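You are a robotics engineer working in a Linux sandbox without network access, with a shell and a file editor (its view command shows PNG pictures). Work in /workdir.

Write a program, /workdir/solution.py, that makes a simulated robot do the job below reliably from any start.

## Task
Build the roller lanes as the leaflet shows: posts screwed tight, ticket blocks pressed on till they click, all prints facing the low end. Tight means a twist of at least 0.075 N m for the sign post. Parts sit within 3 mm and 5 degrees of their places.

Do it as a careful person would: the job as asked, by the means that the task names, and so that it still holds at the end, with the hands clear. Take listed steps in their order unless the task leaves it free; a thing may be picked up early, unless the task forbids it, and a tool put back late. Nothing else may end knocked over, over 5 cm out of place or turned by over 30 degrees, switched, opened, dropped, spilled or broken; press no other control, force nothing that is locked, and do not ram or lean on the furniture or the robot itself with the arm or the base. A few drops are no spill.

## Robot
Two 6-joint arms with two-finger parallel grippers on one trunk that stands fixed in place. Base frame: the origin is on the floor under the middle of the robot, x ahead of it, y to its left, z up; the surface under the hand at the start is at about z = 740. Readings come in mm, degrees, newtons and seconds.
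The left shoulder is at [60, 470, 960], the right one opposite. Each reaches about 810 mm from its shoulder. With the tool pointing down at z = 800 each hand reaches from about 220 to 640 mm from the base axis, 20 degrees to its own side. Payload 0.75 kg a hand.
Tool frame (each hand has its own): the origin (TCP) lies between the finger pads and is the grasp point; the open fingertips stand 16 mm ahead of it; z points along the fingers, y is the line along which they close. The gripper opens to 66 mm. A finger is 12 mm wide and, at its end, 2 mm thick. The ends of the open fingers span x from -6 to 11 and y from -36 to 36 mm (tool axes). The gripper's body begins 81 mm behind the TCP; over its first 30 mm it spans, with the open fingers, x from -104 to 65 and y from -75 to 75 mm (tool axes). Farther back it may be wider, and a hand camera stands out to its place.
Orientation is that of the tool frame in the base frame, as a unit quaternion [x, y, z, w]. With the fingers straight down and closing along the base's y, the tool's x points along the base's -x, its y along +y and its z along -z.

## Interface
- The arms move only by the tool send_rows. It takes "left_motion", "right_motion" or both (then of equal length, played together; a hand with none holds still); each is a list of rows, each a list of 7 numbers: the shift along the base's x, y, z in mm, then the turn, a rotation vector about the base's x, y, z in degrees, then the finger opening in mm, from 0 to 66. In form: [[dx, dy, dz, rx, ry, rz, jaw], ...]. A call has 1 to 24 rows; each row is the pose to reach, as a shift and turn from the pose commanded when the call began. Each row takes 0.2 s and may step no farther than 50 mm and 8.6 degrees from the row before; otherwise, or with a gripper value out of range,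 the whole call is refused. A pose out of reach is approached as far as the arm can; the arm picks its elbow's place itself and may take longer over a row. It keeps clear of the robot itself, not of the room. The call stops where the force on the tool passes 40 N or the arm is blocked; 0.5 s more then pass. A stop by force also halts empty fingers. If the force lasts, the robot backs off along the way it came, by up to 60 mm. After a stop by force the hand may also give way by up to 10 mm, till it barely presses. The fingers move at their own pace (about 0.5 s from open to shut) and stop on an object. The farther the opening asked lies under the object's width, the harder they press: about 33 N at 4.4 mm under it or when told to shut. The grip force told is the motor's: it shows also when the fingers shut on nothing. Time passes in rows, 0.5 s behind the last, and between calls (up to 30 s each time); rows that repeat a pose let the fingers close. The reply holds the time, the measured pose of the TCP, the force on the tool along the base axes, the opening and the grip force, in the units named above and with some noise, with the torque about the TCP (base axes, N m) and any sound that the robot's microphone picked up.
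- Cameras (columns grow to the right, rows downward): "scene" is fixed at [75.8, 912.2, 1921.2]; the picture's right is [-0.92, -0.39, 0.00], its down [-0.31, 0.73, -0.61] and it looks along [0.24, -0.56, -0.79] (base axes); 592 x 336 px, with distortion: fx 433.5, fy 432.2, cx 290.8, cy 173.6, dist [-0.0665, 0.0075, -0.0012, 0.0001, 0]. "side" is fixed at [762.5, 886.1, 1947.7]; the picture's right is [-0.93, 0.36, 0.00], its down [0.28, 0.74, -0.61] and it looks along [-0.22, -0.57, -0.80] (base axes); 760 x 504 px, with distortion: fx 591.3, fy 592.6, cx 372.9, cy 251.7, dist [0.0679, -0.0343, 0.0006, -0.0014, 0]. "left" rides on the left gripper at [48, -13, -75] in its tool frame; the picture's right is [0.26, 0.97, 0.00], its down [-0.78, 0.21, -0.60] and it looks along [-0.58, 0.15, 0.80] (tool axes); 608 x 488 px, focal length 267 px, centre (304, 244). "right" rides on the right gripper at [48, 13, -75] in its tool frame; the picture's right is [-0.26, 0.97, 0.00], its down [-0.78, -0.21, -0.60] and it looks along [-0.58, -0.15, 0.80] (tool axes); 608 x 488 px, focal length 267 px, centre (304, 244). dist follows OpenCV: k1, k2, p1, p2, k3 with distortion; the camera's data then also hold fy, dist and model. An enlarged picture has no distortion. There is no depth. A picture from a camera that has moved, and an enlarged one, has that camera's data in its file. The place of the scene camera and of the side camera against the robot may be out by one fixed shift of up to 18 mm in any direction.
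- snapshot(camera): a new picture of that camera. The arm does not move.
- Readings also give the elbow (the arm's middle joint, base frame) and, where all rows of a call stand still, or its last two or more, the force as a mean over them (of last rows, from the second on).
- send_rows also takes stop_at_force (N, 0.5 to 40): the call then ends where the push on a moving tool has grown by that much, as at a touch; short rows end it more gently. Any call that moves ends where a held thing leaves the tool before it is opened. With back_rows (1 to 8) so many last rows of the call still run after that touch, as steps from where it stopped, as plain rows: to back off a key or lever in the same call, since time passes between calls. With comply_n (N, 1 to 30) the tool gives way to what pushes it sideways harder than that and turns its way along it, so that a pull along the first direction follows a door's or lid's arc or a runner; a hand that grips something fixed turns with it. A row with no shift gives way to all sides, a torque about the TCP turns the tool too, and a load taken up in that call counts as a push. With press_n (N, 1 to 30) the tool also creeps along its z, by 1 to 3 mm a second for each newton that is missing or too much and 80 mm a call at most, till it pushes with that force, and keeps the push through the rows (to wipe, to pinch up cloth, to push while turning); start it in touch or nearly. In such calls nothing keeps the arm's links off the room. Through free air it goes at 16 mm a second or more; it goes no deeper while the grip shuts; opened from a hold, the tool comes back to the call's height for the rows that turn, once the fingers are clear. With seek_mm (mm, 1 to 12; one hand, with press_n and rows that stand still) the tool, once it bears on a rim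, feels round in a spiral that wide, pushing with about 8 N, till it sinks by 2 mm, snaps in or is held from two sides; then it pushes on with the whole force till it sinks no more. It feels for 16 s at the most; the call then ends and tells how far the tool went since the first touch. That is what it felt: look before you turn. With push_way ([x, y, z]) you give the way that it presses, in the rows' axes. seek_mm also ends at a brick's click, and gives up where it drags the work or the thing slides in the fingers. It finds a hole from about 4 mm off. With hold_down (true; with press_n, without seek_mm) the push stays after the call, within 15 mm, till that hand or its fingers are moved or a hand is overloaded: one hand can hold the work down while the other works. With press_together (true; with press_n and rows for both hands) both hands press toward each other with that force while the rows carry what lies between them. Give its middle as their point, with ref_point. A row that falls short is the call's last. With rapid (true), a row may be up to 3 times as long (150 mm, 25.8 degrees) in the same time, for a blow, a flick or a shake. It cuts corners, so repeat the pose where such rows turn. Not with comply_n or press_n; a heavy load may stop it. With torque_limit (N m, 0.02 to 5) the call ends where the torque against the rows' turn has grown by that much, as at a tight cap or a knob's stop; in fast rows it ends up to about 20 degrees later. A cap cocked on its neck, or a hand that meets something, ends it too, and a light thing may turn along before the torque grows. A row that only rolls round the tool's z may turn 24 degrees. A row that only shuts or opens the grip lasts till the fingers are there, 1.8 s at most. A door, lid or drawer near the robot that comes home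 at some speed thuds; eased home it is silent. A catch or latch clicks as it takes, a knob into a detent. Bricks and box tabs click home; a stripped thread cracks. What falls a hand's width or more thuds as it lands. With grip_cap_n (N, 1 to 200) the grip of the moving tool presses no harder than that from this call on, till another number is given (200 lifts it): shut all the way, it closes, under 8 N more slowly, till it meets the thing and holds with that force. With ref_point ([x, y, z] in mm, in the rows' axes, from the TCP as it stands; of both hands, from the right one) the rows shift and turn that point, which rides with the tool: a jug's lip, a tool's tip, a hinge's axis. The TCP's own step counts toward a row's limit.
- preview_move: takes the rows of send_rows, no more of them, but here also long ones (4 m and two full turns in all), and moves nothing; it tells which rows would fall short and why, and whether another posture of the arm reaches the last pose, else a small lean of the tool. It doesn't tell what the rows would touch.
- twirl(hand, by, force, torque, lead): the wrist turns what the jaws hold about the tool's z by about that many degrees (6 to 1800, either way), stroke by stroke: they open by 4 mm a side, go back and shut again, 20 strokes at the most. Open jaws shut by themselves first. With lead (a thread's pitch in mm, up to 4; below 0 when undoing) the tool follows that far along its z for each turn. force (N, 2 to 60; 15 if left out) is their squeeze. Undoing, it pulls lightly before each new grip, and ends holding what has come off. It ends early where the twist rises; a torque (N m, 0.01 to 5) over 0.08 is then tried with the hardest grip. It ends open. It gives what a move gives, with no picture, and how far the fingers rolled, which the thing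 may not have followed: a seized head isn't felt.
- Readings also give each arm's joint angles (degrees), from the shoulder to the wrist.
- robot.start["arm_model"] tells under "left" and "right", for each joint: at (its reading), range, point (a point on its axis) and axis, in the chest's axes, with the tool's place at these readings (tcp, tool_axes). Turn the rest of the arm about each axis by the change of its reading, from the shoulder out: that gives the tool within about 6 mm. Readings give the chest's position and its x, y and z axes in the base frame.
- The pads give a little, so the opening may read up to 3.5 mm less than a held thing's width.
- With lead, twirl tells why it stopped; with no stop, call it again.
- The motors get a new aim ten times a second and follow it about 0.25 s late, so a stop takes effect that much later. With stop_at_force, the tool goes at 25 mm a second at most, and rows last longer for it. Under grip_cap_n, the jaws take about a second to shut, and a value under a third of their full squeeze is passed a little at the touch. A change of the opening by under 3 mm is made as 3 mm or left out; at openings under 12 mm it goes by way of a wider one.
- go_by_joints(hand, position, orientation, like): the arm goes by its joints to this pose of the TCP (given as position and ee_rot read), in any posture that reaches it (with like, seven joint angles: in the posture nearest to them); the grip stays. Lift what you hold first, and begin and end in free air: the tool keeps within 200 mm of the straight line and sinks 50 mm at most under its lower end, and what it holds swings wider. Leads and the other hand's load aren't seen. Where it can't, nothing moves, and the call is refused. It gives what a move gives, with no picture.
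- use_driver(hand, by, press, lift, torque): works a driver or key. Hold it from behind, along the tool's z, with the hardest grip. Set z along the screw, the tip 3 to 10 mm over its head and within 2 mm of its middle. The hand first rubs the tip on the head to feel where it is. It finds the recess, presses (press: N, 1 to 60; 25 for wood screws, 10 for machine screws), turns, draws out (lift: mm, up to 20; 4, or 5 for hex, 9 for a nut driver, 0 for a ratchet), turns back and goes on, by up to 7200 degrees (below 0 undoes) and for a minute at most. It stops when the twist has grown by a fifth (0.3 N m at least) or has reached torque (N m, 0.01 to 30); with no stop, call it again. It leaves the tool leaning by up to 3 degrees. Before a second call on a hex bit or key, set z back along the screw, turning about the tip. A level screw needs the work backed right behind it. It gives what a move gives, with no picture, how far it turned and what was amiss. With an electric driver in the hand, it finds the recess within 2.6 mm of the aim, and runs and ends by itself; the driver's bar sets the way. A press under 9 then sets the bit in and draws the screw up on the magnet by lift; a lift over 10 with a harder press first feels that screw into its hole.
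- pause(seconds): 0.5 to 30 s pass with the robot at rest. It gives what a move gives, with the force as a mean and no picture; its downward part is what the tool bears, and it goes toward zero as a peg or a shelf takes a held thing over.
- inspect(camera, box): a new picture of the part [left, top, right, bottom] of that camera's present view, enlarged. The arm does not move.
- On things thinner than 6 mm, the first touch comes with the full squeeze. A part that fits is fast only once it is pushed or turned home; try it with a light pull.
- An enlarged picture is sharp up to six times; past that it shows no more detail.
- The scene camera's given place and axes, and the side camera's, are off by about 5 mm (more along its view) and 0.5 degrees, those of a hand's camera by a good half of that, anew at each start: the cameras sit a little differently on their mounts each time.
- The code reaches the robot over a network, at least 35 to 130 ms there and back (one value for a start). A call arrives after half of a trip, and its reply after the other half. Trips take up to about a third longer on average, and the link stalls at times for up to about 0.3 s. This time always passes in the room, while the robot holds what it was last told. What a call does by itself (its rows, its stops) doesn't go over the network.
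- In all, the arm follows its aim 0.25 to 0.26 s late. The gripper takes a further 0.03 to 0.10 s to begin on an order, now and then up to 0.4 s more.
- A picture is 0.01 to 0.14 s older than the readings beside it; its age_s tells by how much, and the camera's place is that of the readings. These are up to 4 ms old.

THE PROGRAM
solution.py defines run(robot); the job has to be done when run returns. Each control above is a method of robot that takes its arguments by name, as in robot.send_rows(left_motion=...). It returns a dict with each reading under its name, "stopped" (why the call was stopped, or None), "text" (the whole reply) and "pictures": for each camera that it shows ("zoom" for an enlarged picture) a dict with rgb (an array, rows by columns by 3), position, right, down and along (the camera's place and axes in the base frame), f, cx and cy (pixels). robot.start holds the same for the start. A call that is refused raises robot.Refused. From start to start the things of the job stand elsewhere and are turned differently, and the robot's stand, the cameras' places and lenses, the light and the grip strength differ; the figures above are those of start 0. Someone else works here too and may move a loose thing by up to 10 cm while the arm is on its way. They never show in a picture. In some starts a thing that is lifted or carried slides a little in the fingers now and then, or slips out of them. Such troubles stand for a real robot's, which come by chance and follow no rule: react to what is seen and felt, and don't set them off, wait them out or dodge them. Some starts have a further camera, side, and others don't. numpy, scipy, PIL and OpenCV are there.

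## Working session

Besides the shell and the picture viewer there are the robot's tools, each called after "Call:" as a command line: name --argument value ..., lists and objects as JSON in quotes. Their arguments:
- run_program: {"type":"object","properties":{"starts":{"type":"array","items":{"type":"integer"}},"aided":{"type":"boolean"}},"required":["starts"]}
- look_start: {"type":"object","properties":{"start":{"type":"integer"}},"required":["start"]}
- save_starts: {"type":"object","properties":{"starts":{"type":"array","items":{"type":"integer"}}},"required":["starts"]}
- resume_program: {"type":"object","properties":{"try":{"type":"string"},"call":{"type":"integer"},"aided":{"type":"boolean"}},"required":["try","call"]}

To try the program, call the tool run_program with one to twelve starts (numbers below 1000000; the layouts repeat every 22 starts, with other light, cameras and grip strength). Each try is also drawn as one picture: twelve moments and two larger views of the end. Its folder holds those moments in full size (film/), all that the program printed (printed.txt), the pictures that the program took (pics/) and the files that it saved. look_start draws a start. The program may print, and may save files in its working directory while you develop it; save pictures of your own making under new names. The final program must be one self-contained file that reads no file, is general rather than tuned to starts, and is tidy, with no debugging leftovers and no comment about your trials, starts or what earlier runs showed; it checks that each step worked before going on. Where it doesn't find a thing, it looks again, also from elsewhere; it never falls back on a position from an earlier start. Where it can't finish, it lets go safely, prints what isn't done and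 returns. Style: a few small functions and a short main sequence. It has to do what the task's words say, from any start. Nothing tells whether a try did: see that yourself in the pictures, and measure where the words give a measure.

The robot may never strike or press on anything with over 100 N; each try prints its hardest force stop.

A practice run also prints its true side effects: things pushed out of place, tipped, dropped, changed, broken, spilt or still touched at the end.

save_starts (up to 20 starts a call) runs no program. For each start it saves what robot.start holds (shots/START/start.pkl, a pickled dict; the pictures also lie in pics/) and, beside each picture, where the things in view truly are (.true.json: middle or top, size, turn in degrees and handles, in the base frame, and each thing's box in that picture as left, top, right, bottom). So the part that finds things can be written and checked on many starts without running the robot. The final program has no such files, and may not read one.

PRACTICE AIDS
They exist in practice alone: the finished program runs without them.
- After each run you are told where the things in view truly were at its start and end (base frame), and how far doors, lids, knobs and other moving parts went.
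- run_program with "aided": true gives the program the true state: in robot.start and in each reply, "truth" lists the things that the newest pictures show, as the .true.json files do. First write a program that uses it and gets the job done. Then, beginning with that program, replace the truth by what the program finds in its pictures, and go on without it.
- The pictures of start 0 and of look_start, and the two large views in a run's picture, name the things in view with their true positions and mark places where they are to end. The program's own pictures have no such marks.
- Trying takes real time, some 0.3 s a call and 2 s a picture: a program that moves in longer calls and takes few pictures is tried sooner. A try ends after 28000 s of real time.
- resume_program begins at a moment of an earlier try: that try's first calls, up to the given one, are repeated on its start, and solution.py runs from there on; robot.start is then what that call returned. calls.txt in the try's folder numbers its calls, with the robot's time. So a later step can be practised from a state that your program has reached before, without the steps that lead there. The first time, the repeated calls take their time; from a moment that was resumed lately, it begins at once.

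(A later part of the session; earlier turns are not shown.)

```bash
cd /workdir && cat src/e_sight.py src/f_calib.py src/g_world.py src/h_find.py
```

```text
# ---------------------------------------------------------------- pictures

class View:
    """A picture from a hand camera, with the place that the arm's calibration gives it."""

    def __init__(self, arm, picture):
        self.arm, self.read, self.width, self.rgb = arm, arm.read, arm.width, picture["rgb"]
        self.focal, self.centre = picture["f"], np.array([picture["cx"], picture["cy"]]) - 0.5
        self.size = np.array(self.rgb.shape[1::-1])
        axes = Rotation.from_matrix(np.column_stack([picture[k] for k in ("right", "down", "along")]))
        arm.mounts.append(step_of(inverse(arm.forward(arm.read)) @ pose(picture["position"], axes.as_matrix())))
        self.blind = fingers(self.width)
        self.smooth = cv2.GaussianBlur(self.rgb.astype(np.float32), (0, 0), 0.8)

    @property
    def tool(self):
        return self.arm.forward(self.read + self.arm.offsets)

    @property
    def camera(self):
        return self.tool @ self.arm.lens

    def pixels(self, points):
        """Where points given in the camera's frame show."""
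        return points[..., :2] / np.maximum(points[..., 2:], 1.0) * self.focal + self.centre

    def cover(self, shape, where):
        """The pixels that a shape covers, from its pose in the camera's frame."""
        mask = np.zeros(self.size[::-1], np.uint8)
        for solid in shape.solids:
            cv2.fillConvexPoly(mask, cv2.convexHull(self.pixels(carry(where, solid)).astype(np.int32)), 1)
        return mask

    @cached_property
    def clear(self):
        """The pixels that the fingers, and what they hold, leave free."""
        mask = self.cover(self.blind, inverse(self.arm.lens))
        mask[[0, -1]] = mask[:, [0, -1]] = 1
        return cv2.dilate(mask, np.ones((7, 7), np.uint8)) == 0

    def behind(self, load):
        """The same view, blind where a held part shows."""
        view = copy(self)
        if load:
            view.blind += load.shape.at(load.local)
            vars(view).pop("clear", None)
        return view

    def pick(self, image, pixels):
        column, row = np.moveaxis(np.clip(np.rint(pixels), 0, self.size - 1).astype(int), -1, 0)
        return image[row, column]

    def shows(self, points):
        return (points[..., 2] > 15) & self.pick(self.clear, self.pixels(points))

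    def samples(self, shape, where, hiders=(), step=5.0):
        """Points on a shape's edges that should show here, and the edges' directions."""
        local = inverse(self.camera) @ where
        eye = inverse(local)[:3, 3]
        a, b, one, other = shape.edges.transpose(1, 0, 2)
        live = ((a - eye) * one).sum(1) * ((a - eye) * other).sum(1) <= 0
        a, b = a[live], b[live]
        near, far = carry(local, a), carry(local, b)
        spans = length(np.cross(near, far)) / np.maximum(length(near + far) / 2, 60) ** 2 * self.focal
        ends = np.cumsum(spans)
        marks = np.arange(step / 2, ends[-1], step)
        edge = np.searchsorted(ends, marks)
        points = b[edge] + ((ends[edge] - marks) / spans[edge])[:, None] * (a - b)[edge]
        keep = self.shows(carry(local, points))
        for other_shape, other_place in [(shape, where), *hiders]:
            into = inverse(other_place) @ where
            keep[keep] = ~other_shape.hides(carry(into, eye), carry(into, points[keep]))
        return points[keep], unit(b - a)[edge][keep]

    def across(self, local, points, along):
        """The pixels of edge points and the edges' normals in the picture."""
        at = self.pixels(carry(local, points))
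        way = unit(self.pixels(carry(local, points + along)) - at)
        return at, way[:, ::-1] * [-1, 1]

    def nearest_edges(self, at, normal, reach):
        """For each pixel the best edge along its normal, and how plain that edge is."""
        steps = np.arange(-reach - 1.5, reach + 1.6, 0.5)
        spots = at[:, None] + steps[:, None] * normal[:, None]
        sideways = normal[:, None, ::-1] * [1.5, -1.5]
        colours = np.mean([cv2.remap(self.smooth, (spots + k * sideways).astype(np.float32), None, cv2.INTER_LINEAR,
                                     borderMode=cv2.BORDER_REPLICATE) for k in (-1, 0, 1)], axis=0)
        change = length(colours[:, 2:] - colours[:, :-2])
        before, middle, after = change[:, :-2], change[:, 1:-1], change[:, 2:]
        contrast = middle / (colours[:, 2:-2].mean(2) + 25)
        worth = ((middle >= before) & (middle > after) & (contrast > 0.035)) * np.sqrt(contrast.clip(0, 0.4))
        best = np.arange(len(at)), (worth * np.exp(-(steps[2:-2] / reach) ** 2)).argmax(1)
        bend = np.minimum(before[best] - 2 * middle[best] + after[best], -1e-6)
        shift = steps[2:-2][best[1]] + (0.25 * (before[best] - after[best]) / bend).clip(-0.5, 0.5)
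        return at + shift[:, None] * normal, (worth[best] > 0) * np.minimum(contrast[best] / 0.12, 1)

    @cached_property
    def tints(self):
        """Red and blue against green, and the green itself, as logarithms."""
        return np.log(self.smooth + 4) @ np.float32([[1, 0, 0], [-1, -1, 1], [0, 1, 0]])

    @cached_property
    def colours(self):
        """Masks of the colours of the job, with the table's wood for a white balance."""
        wooden = (abs(self.tints - self.arm.wood) < (0.12, 0.15, 0.7)).all(2)
        wood = np.median(self.tints[wooden], 0) if wooden.mean() > 0.08 else self.arm.wood
        red, blue, light = np.moveaxis(self.tints - wood + (0.2, -0.32, 0), 2, 0)
        plain = (abs(red + 0.02) < 0.12) & (abs(blue) < 0.13) | (self.smooth.min(2) > 240)
        warm = red + 0.1 * (self.smooth[..., 0] > 245)
        masks = dict(wood=(abs(red - 0.2) < 0.12) & (abs(blue + 0.34) < 0.17), white=plain & (light > 0.1),
                     grey=plain & (abs(light + 0.25) < 0.5), dark=plain & (light < -0.5), blue=abs(blue - 0.4) < 0.2,
                     navy=blue > 0.62, yellow=(blue < -0.3) & (blue + 3 * red < -0.22),
                     orange=(blue < -0.33) & (warm > 0.36) & (warm - blue / 2 > 0.6),
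                     red=(blue > -0.2) & (red > 0.3), pale=plain & (light > -0.5))
        for printed in ("navy", "yellow", "orange"):
            masks[printed] = cv2.morphologyEx(np.uint8(masks[printed]), cv2.MORPH_CLOSE, np.ones((21, 21))) > 0
        return masks

    @cached_property
    def slopes(self):
        """The strongest colour change at each pixel, as a vector of length up to 1."""
        change = np.stack([cv2.Sobel(self.smooth, -1, 1 - k, k) / 8 for k in (0, 1)], -1)
        change = np.take_along_axis(change, length(change).argmax(2)[..., None, None], 2)[:, :, 0]
        contrast = length(change) / (self.smooth.mean(2) + 25)
        return unit(change) * ((contrast - 0.01) / 0.05).clip(0, 1)[..., None]


def balance(arm, views):
    """Takes the warmest of the large areas on the table to be wood, for the white balance of an arm's camera."""
    spots = corners(range(300, 800, 8), range(-700, 700, 8), [TABLE])
    seen = [(view, carry(inverse(view.camera), spots)) for view in views if view.arm is arm]
    tints = np.vstack([view.pick(view.tints, view.pixels(points[view.shows(points)])) for view, points in seen])
    tenths = np.array_split(tints[np.argsort(tints[:, 0] - tints[:, 1])], 10)
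    arm.wood = np.median(tenths[7], 0)


class Fit:
    """The pose near a guess at which a shape's edges lie best on the edges in some views.

    spread says how far off the guess may be, in mm and degrees along the shape's own axes.
    """

    def __init__(self, views, shape, guess, spread, reaches=(6, 4, 3, 2), hiders=()):
        self.place, self.share, self.count = guess, 0.0, 0
        self.knowledge = prior = np.diag(1 / np.square(spread, dtype=float))
        for reach in reaches:
            self.pairs = [p for p in (self.match(view, shape, hiders, reach) for view in views) if p]
            if not self.pairs:
                return
            for _ in range(4):
                miss, slope, plain = (np.concatenate(x) for x in zip(*(self.misses(*p) for p in self.pairs)))
                weight = plain / (1 + (miss / (0.3 * reach)) ** 2) ** 2
                self.knowledge = slope.T * weight @ slope + prior
                pull = slope.T * weight @ miss - prior @ step_of(inverse(guess) @ self.place)
                self.place = stepped(self.place, np.linalg.solve(self.knowledge, pull))
            self.weight, self.count = weight, int(np.sum((plain > 0) & (abs(miss) < 1)))
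            self.share = self.count / len(miss)

    def match(self, view, shape, hiders, reach):
        points, along = view.samples(shape, self.place, hiders)
        if len(points):
            at, normal = view.across(inverse(view.camera) @ self.place, points, along)
            return (view, points, normal, *view.nearest_edges(at, normal, reach))

    def misses(self, view, points, normal, found, plain):
        local = inverse(view.camera) @ self.place
        seen = carry(local, points)
        slope = np.c_[normal, -(normal * seen[:, :2]).sum(1) / seen[:, 2]] * view.focal / seen[:, 2:] @ local[:3, :3]
        return ((found - view.pixels(seen)) * normal).sum(1), np.c_[slope, np.radians(np.cross(points, slope))], plain

    @property
    def doubt(self):
        return np.sqrt(np.diag(np.linalg.inv(self.knowledge)))


def scan(view, shape, guess, steps, hiders=(), best=2):
    """Those steps from a guess that put the shape's edges best on the picture's."""
    points, along = view.samples(shape, guess, hiders)
    if len(points) < 8:
        return []
    points, along = (x[::len(points) // 150 + 1] for x in (points, along))
    local = inverse(view.camera) @ guess
    turns = local[:3, :3] @ turn(steps[:, 3:])
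    seen = points @ turns.transpose(0, 2, 1) + carry(local, steps[:, :3])[:, None]
    at = view.pixels(seen)
    way = unit(view.pixels(seen + along @ turns.transpose(0, 2, 1)) - at)
    slope = view.pick(view.slopes, at)
    agree = abs(way[..., 0] * slope[..., 1] - way[..., 1] * slope[..., 0]) - abs((way * slope).sum(2))
    score, found = (agree * view.pick(view.clear, at)).mean(1), []
    for _ in range(best):
        k = score.argmax()
        found.append(stepped(guess, steps[k]))
        score[length(at - at[k]).mean(1) < 3] = -1
    return found


def lattice(spread, counts):
    return np.array(list(itertools.product(*(np.linspace(-s, s, n) if n > 1 else [0] for s, n in zip(spread, counts)))))


# ---------------------------------------------------------------- calibration

def calibrate(arms, sights, deck):
    """Joint offsets, camera mounts and the deck's pose that agree with all sights of the deck.

    A sight is a view, the deck's pose in its camera and the weights of that pose.
    """
    usual = np.tile(np.r_[np.full(6, 3.0), np.full(3, 3.0), np.full(3, 0.3)], len(arms))

    def misfit(values):
        for arm, own in zip(arms, values[3:].reshape(-1, 12)):
            arm.offsets, arm.mount_error = own[:6], own[6:]
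        where = flat(*values[:2], DECK_TOP, values[2])
        misses = [weights @ step_of(inverse(view.camera @ seen) @ where) for view, seen, weights in sights]
        return np.concatenate([m / (1 + m @ m / 60) ** 0.25 for m in misses] + [values[3:] / usual])

    first = np.concatenate([deck[:2, 3], [yaw_of(deck)], *(np.r_[arm.offsets, arm.mount_error] for arm in arms)])
    values = least_squares(misfit, first, method="lm", xtol=1e-5, ftol=1e-5).x
    misses = misfit(values)[:6 * len(sights)].reshape(-1, 6)
    return flat(*values[:2], DECK_TOP, values[2]), length(misses)


def sight_of(view, fit):
    scatter = np.linalg.inv(fit.knowledge) + np.diag(np.repeat([0.25, 0.05], 3) ** 2)
    return view, inverse(view.camera) @ fit.place, np.linalg.cholesky(np.linalg.inv(scatter)).T


# ---------------------------------------------------------------- the things on the table

PALM_SPANS = [((-30, 30), (-75, 75), (-111, -78)), ((-28, 28), (-58, 58), (-78, -62)), ((-104, -30), (-25, 25), (-135, -81)),
              ((30, 66), (-32, 32), (-100, -64)), ((-42, 42), (-42, 42), (-235, -111))]
PALM = Shape([corners(*spans) for spans in PALM_SPANS])
PALM_POINTS = np.vstack([corners(*(np.linspace(a, b, (b - a) // 26 + 2) for a, b in spans)) for spans in PALM_SPANS])


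@lru_cache(maxsize=32)
def hand(opening):
    return fingers(opening) + PALM


def apart(one, here, other, there):
    """About how far two shapes are from each other."""
    into = inverse(here) @ there
    return min(one.distance(carry(into, other.cloud)).min(), other.distance(carry(inverse(into), one.cloud)).min())


def spins(axis, step):
    return np.array([pose(by=axis * degrees) for degrees in range(0, 360, step)])


def pinch(points, axis, width, depth, cost=0.0, rolls=(np.eye(4),), step=10):
    """Grips that close along an axis, from all sides: the tool's pose, the point held, the width and a cost."""
    first = np.cross(axis, Z if axis[2] == 0 else X)
    frame = pose(by=np.column_stack([first, axis, np.cross(first, axis)]))
    flips = spins(Z, 180) if len(rolls) == 1 else [np.eye(4)]
    return [(roll @ pose(point) @ frame @ flip @ tilt @ pose((-2.5, 0, -depth)), point, width, cost)
            for point in points for roll in rolls for flip in flips for tilt in spins(Y, step)]


class Kind:
    """A sort of thing: its shape, its colours, how it can lie, its way into its seat, its grips and symmetries.

    The way is the height at which it enters, the height under which it is home, and the push that it may need.
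    A mark is a patch on a face (its middle and two half sides) that bears a print or a hole (1) or is plain (-1).
    """

    def __init__(self, name, shape, colours, rests=(0 * X,), way=(0, 0, 0), grips=(), same=(np.eye(4),), marks=()):
        self.name, self.shape, self.colours, (self.entry, self.home, self.push) = name, shape, colours.split(), way
        self.same, self.marks, self.unusual = np.array(same), marks, 0.25 * (name == "header")
        self.painted = Shape(shape.solids[1:]) if name == "stop" else shape
        self.middle, self.pivot = ((cloud.min(0) + cloud.max(0)) / 2 for cloud in (shape.cloud, self.painted.cloud))
        self.rests = [pose(by=by) @ pose(-self.pivot) for by in rests]
        self.rests = [shifted(rest, -carry(rest, shape.cloud)[:, 2].min() * UP) for rest in self.rests]
        self.grips, self.points, self.widths, self.costs = (np.array([grip[k] for grip in grips]) for k in range(4))

    @cached_property
    def likeness(self):
        """For each grip a number that it shares with those that the part's symmetry makes the same."""
        return ((self.same[:, None] @ self.grips).reshape(len(self.same), -1, 16) @ np.sqrt(np.arange(2, 18))).min(0).round(3)

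    def sits(self, place, seat):
        """Whether a part in this pose is true in a seat, if not yet quite down."""
        points = carry(inverse(seat) @ place, self.shape.cloud)
        rise = np.clip((points - self.shape.cloud)[:, 2].mean(), 0, self.home)
        return self.shape.distance(points - rise * Z).max() < 4

    def opening(self, k, play=12):
< truncated lines 290-317 >
...te([ROLLS, ROLLS @ flat(0, 0, 0, 180)]),
         grips=pinch([(0, 0, 0)], Y, 22, 9.5, 0, ROLLS) + pinch([(0, 0, 0)], Y, 22, 13, 0.5, ROLLS)
         + pinch([(-22, 0, 0), (22, 0, 0)], Y, 22, 13, 0.8, ROLLS)),
    Kind("stop", STOP, "red", [90 * X], (50.5, 9, 0), same=spins(Z, 180),
         grips=pinch([(0, 0, 42)], Y, 9, 7) + pinch([(-24, 0, 42), (24, 0, 42)], Y, 9, 7, 0.8)
         + pinch([(-30, 0, 30), (0, 0, 30), (30, 0, 30)], Z, 60, 14, 1)),
    Kind("yellow block", BLOCK, "yellow", BLOCK_RESTS, (12, 5, 6), BLOCK_GRIPS, marks=BLOCK_MARKS),
    Kind("orange block", BLOCK, "orange", BLOCK_RESTS, (12, 5, 6), BLOCK_GRIPS, marks=BLOCK_MARKS),
    Kind("header", HEADER, "navy", [0 * X, 90 * X, -122 * X], (19, 8, 0),
         marks=[((0, -14, 25), 75 * X, 12 * Z, 1), ((0, -10, 28), 9 * Z, 75 * X, -1)],
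         grips=pinch([(0, -12, 34)], Y, 4, 4) + pinch([(-35, -12, 34), (35, -12, 34)], Y, 4, 4, 0.5)
         + pinch([(-70, -12, 34), (70, -12, 34)], Y, 4, 4, 1.2) + pinch([(x, -11, 25) for x in (-40, 0, 40)], Z, 50, 5, 1)
         + pinch([(x, -8, 25) for x in (-40, 0, 40)], Z, 50, 10, 2.5)
         + pinch([(x, -12, 43) for x in (-50, 0, 50)], Y, 4, 6, 1.5)))}


class Thing:
    """A part or a fixture; one that sits in a fixture or a hand has its pose given in that one's frame."""

    def __init__(self, kind, local, fixture=None, stray=False):
        self.kind, self.shape, self.local, self.fixture = kind, kind.shape, local, fixture
        self.examined, self.stray, self.fast, self.grip = not kind.marks, stray, False, None

    @property
    def place(self):
        return self.fixture.place @ self.local if self.fixture else self.local

    @property
    def middle(self):
        return carry(self.place, self.kind.middle)


CORNER, CELL, SIZE = np.array([100.0, -850.0]), 2.0, np.array([425, 850])
GRID = np.dstack([*np.meshgrid(*(CORNER[k] + CELL * np.arange(SIZE[k]) for k in (0, 1))), np.zeros(SIZE[::-1])])


def cells(points):
    return np.rint((points[..., :2] - CORNER) / CELL).clip(0, SIZE - 1).astype(np.int32)


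def under(image, points):
    return image[tuple(cells(points).T[::-1])].T


def grown(image, by):
    return cv2.dilate(image, cv2.getStructuringElement(cv2.MORPH_ELLIPSE, (2 * round(by / CELL) + 1,) * 2))


def heights(things, ground=TABLE):
    result = np.full(SIZE[::-1], ground, np.float32)
    solids = [carry(thing.place, solid) for thing in things for solid in thing.shape.solids]
    for solid in sorted(solids, key=lambda s: s[:, 2].max()):
        cv2.fillConvexPoly(result, cv2.convexHull(cells(solid)), solid[:, 2].max())
    return result


class Relief:
    """The heights of things over the table and the shapes in the air, for a quick test of where a hand may be."""

    def __init__(self, things, ground, aloft=()):
        tops = heights(things, ground)
        self.tops, self.aloft = {margin: grown(tops, margin) for margin in (0, 2, 4, 10)}, aloft

    def room(self, points, margin=10):
        """How far some points keep above all that is there, or within a margin beside them."""
        above = points[:, 2] - under(self.tops[margin], points)
        return min([above.min(initial=np.inf)] + [shape.distance(carry(inverse(at), points)).min() for shape, at in self.aloft])

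    def admits(self, tool, opening, least=0.5, margin=2):
        return (self.room(carry(tool, fingers(opening).cloud), margin) > least
                and self.room(carry(tool, PALM_POINTS), 10 if margin else 4) > 5)


# ---------------------------------------------------------------- finding things

SURE, LIKELY = 0.9, 0.66
CHANCE = np.random.default_rng(0)


def mosaic(views, colours, z):
    """How much of some colours the views show over each cell of the table, at a height."""
    total, weight, grid = 0.0, 1e-16, np.float32(GRID + z * UP)
    for view in views:
        into = np.float32(inverse(view.camera))
        seen = cv2.transform(grid, into[:3])
        at = np.float32(view.pixels(seen))
        masks = np.uint8(np.dstack([view.clear, np.any([view.colours[colour] for colour in colours], 0)]))
        clear, coloured = cv2.split(cv2.remap(masks, at, None, cv2.INTER_NEAREST))
        trust = clear * (seen[..., 2] > 15) / np.einsum("ijk,ijk->ij", seen, seen) ** 2
        total, weight = total + trust * coloured, weight + trust
    return np.float32(total / weight)


def patches(mask, least, area):
    """The parts of a mask that are at least so wide and so large."""
    wide = grown(1 - grown(1 - np.uint8(mask), least / 2), least / 2)
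    _, labels, stats, _ = cv2.connectedComponentsWithStats(wide)
    return wide * (stats[labels, cv2.CC_STAT_AREA] * CELL ** 2 > area)


def filled(points, size=SIZE):
    return cv2.fillConvexPoly(np.zeros(size[::-1], np.float32), cv2.convexHull(np.int32(points)), 1)


def best_cover(mask, points):
    """The flat pose at which the outline of some points covers a mask best, with least of the mask around it."""
    half, best = int(length(points[:, :2]).max() / CELL) + 8, (-np.inf, None)
    for yaw in np.arange(0, 180, 6):
        inside = filled(np.rint(carry(flat(0, 0, 0, yaw), points)[:, :2] / CELL + half), (2 * half + 1,) * 2)
        around = grown(inside, 14) - grown(inside, 4)
        score = cv2.filter2D(mask, -1, inside / inside.sum() - 0.8 * around / around.sum(), borderType=0)
        at = np.unravel_index(score.argmax(), score.shape)
        if score[at] > best[0]:
            best = score[at], flat(*GRID[at], yaw)
    return best


def facing(camera, place, mark):
    """How squarely a camera looks at a mark."""
    middle, across, up, _ = mark
    return unit(carry(inverse(place), camera[:3, 3]) - middle) @ unit(np.cross(across, up))


def marks_agree(view, kind, place):
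    """From 1 down to -1 for each mark in view: whether prints and holes show where they should, and only there."""
    total, grid = 0.0, lattice((1, 1), (15, 15))
    for mark in kind.marks:
        middle, across, up, sign = mark
        seen = carry(inverse(view.camera) @ place, middle + grid @ [across, up])
        shown = view.shows(seen)
        if facing(view.camera, place, mark) > 0.3 and shown.mean() > 0.75:
            light = view.pick(view.smooth, view.pixels(seen[shown]))[:, :2].sum(1)
            ramp = np.c_[grid[shown], np.ones(len(light))]
            share, faint = (50, 0.38) if kind.name == "header" else (12, 0.11)
            dim, bright = np.percentile(light / (ramp @ np.linalg.lstsq(ramp, light, rcond=None)[0]), [share, 85])
            total += sign * np.clip(1.8 * ((1 - dim / bright) / faint - 1), -1, 1)
    return total


def best_fit(views, shape, guess, lattices, spread, hiders=(), reaches=(10, 6, 4, 3, 2, 2)):
    """The best fit from a guess and from scans round it, which grow wider while no fit is good."""
    fits = [Fit(views, shape, guess, spread, reaches, hiders)]
    for steps in lattices:
        fits += [Fit(views, shape, start, spread, reaches, hiders) for start in scan(views[0], shape, guess, steps, hiders)]
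        best = max(fits, key=lambda fit: fit.count * fit.share)
        if best.share > 0.68:
            break
    return best


def challenge(views, shape, fit, steps, spread, hiders=()):
    """A fit, or a clearly better one that lies some steps off or is slid along the shape's length."""
    ways = unit(shape.edges[:, 1] - shape.edges[:, 0])
    along = ways[abs(ways @ np.linalg.eigh(np.cov(shape.cloud.T))[1][:, 2]).argmax()]
    for moves, tries in ((steps, 12), (np.outer(np.arange(-45, 45, 0.5), np.r_[along, 0, 0, 0]), 3)):
        starts = scan(views[-1], shape, fit.place, moves, hiders, tries) if fit.share < 0.86 else []
        rivals = [Fit(views, shape, start, spread, (8, 5, 3, 2, 2), hiders) for start in starts]
        better = [rival for rival in rivals if rival.share > max(fit.share + 0.08, 0.6) and rival.count > fit.count]
        fit = max(better, key=lambda rival: rival.count * rival.share, default=fit)
        if better: say("  challenged %.2f" % fit.share)
    return fit


def consensus(views, kind, shape, base, rest, hiders):
    """How well the nearest views show a thing that rests near a base, and the pose that they give it."""
    def worth(view):
        seen = carry(inverse(view.camera) @ base @ rest, shape.cloud)
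        return view.shows(seen).mean() ** 2 / length(seen).mean()

    views, steps = sorted(views, key=worth)[-3:], lattice((10, 10, 0, 0, 0, 4), (9, 9, 1, 1, 1, 3))
    fits = [best_fit([view], shape.at(rest), base, [steps], (4, 4, 3, 1, 2, 3), hiders, (5, 3, 2)) for view in views]
    weights = np.array([fit.count * fit.share for fit in fits]) + 1e-6
    shares = [fit.share + 0.1 * marks_agree(view, kind, fit.place @ rest) for view, fit in zip(views, fits)]
    step = np.average([step_of(inverse(base) @ fit.place) for fit in fits], 0, weights)
    return np.average(shares, weights=weights), stepped(base, step) @ rest


def locate(views, kind, shape, count, free, ground, hiders):
    """Scores and places for so many things of a kind on the free cells of the table, or for as many as show."""
    outlines, places = [carry(rest, kind.painted.cloud) for rest in kind.rests[:3]], []
    masks = [mosaic(views, kind.colours, TABLE + np.clip(14, top / 2, top)) for top in np.max(outlines, 1)[:, 2]]
    for _ in range(count + 3):
        found = []
        for rest, points, mask in zip(kind.rests, outlines, masks):
            cover, where = best_cover(mask * free, points)
            covered = filled(cells(carry(where, points)))
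            for flip in (0, 180) if cover > 0.3 else ():
                base = where @ flat(0, 0, np.average(ground.clip(0, TRAY_TOP), weights=covered), flip)
                share, place = consensus(views, kind, shape, base, rest, hiders)
                found.append((share + 0.2 * cover - kind.unusual * (rest is not kind.rests[0]), place, covered))
        if not found or sum(score > SURE for score, _ in places) == count:
            break
        score, place, covered = max(found, key=lambda f: f[0])
        free = free * (1 - grown(covered, 2))
        places.append((score, place))
    say("  locate", kind.name, np.array([score for score, _ in places]))
    return [(score, place) for score, place in sorted(places, key=lambda p: -p[0])[:count] if score > LIKELY]


def unexplained(view, colour, things, free):
    """What speaks for a stray part at each pixel over the free cells: its colour, and edges; known parts count little."""
    into, ends = inverse(view.camera), GRID[::50, ::50].reshape(-1, 3) + TABLE * UP
    ends = ends[carry(into, ends)[:, 2] > 50]
    warp = cv2.findHomography(np.float32(cells(ends)), view.pixels(carry(into, ends)))[0]
    seen = view.clear * cv2.warpPerspective(np.float32(free), warp, tuple(view.size))
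    parts = sum(view.cover(thing.shape, into @ thing.place) for thing in things if thing.kind.entry)
    known = cv2.dilate(np.uint8(parts), np.ones((5, 5))) > 0
    coloured = cv2.dilate(cv2.erode(np.uint8(view.colours[colour]), np.ones((3, 3))), np.ones((7, 7)))
    return np.float32([seen * np.where(known, 0.2 * coloured, 1.3 * coloured - 0.3),
                       seen * np.where(known, 0.3, 1) * length(view.slopes)]).transpose(1, 2, 0)


def twins(kind, place):
    """The poses that give a part much the same outline: slid along and rolled round its length, and end for end."""
    sizes = np.ptp(kind.shape.cloud, axis=0)
    across, _, along = np.eye(3)[np.argsort(sizes)]
    slides = [pose(share * sizes * along) for share in (-0.2, 0, 0.2)]
    return np.array([place @ a @ b @ c for a, b, c in itertools.product(slides, spins(along, 45), spins(across, 180))])


def breed(views, signs, kind, tops, spots, turns, spreads, edges):
    """Evolves lines of poses of a part that rests on some tops; gives the best of each line and how well it shows."""
    points = CHANCE.choice(kind.shape.cloud, 70)
    weights = np.c_[kind.painted.distance(points) < 0.1, np.full(len(points), edges)] / len(points)
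    for spread in spreads:
        cloud = (points - kind.pivot) @ turns.swapaxes(-1, -2) + spots[..., None, :]
        gap = (cloud[..., 2] - under(tops, cloud)).min(-1)
        fall = (gap - gap.clip(0, 14))[..., None] * UP
        cloud, spots = cloud - fall[..., None, :], spots - fall
        shown = sum(view.pick(cv2.GaussianBlur(sign, (0, 0), spread / 2), view.pixels(carry(inverse(view.camera), cloud)))
                    for view, sign in zip(views, signs))
        scores = (shown * weights).sum((-2, -1)) * np.exp(-((spots[..., 2] - under(tops, spots)) / 130) ** 2)
        best = np.arange(len(scores))[:, None], np.argsort(-scores)[:, np.arange(250) % min(scores.shape[1], 25)]
        spots, turns = spots[best], turns[best]
        found = sorted(zip(scores.max(1), map(pose, spots[:, 0], turns[:, 0])), key=lambda find: -find[0])
        noise = CHANCE.normal(0, spread, (2, *spots.shape)) * CHANCE.uniform(size=(*spots.shape[:2], 1))
        spots, turns = spots + noise[0], turn(1.5 * noise[1].reshape(-1, 3)).reshape(turns.shape) @ turns
    return found


def hunt(views, kind, things, free):
    """Rough poses for a part where most of its colour is unexplained."""
    signs, tops = [unexplained(view, kind.colours[0], things, free) for view in views], -grown(-heights(things), 4)
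    spots = GRID[free * grown(tops, 50) > TABLE]
    turns = Rotation.random(30000, 0).as_matrix().reshape(15, -1, 3, 3)
    score, place = breed(views, signs, kind, tops, CHANCE.choice(spots, turns.shape[:2]), turns, (12, 10, 8), 0)[0]
    say("  hunt", kind.name, "%.2f" % score, place[:3, 3])
    if score < 0.2:
        return []
    turns = turns[:, :600]
    place = breed(views, signs, kind, tops, np.tile(place[:3, 3], (15, 600, 1)), turns, (10, 8, 6, 5, 4, 3), 0.5)[0][1]
    lines = twins(kind, place)[:, None]
    found = breed(views, signs, kind, tops, lines[..., :3, 3], lines[..., :3, :3], (8, 6, 5, 4, 3, 3, 2, 2), 2)
    return [place @ pose(-kind.pivot) for _, place in found[:8]]


def make_out(views, kind, guesses, hiders):
    """How well the views show a part in the best of some rough poses, and the pose that they give it."""
    def worth(view):
        return len(view.samples(kind.shape, guesses[0], hiders)[0])

    near, centred = sorted(views, key=worth)[-5:], kind.shape.at(pose(-kind.middle))
    fits = [Fit(near, centred, guess @ pose(kind.middle), (4, 4, 4, 6, 6, 6), (10, 6, 4, 3), hiders) for guess in guesses]
    place = max(fits, key=lambda fit: fit.count * fit.share).place
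    base = flat(*place[:3, 3], yaw_of(place))
    share, place = consensus(near, kind, kind.shape, base, inverse(base) @ place @ pose(-kind.middle), hiders)
    inside = carry(place, (kind.painted.cloud + kind.pivot) / 2)
    tint = np.median([view.pick(view.colours[kind.colours[0]], view.pixels(carry(inverse(view.camera), inside))).mean()
                      for view in near])
    say("    tint", "%.2f %.2f" % (share, tint))
    return share - max(0.3 - tint, 0), place
```

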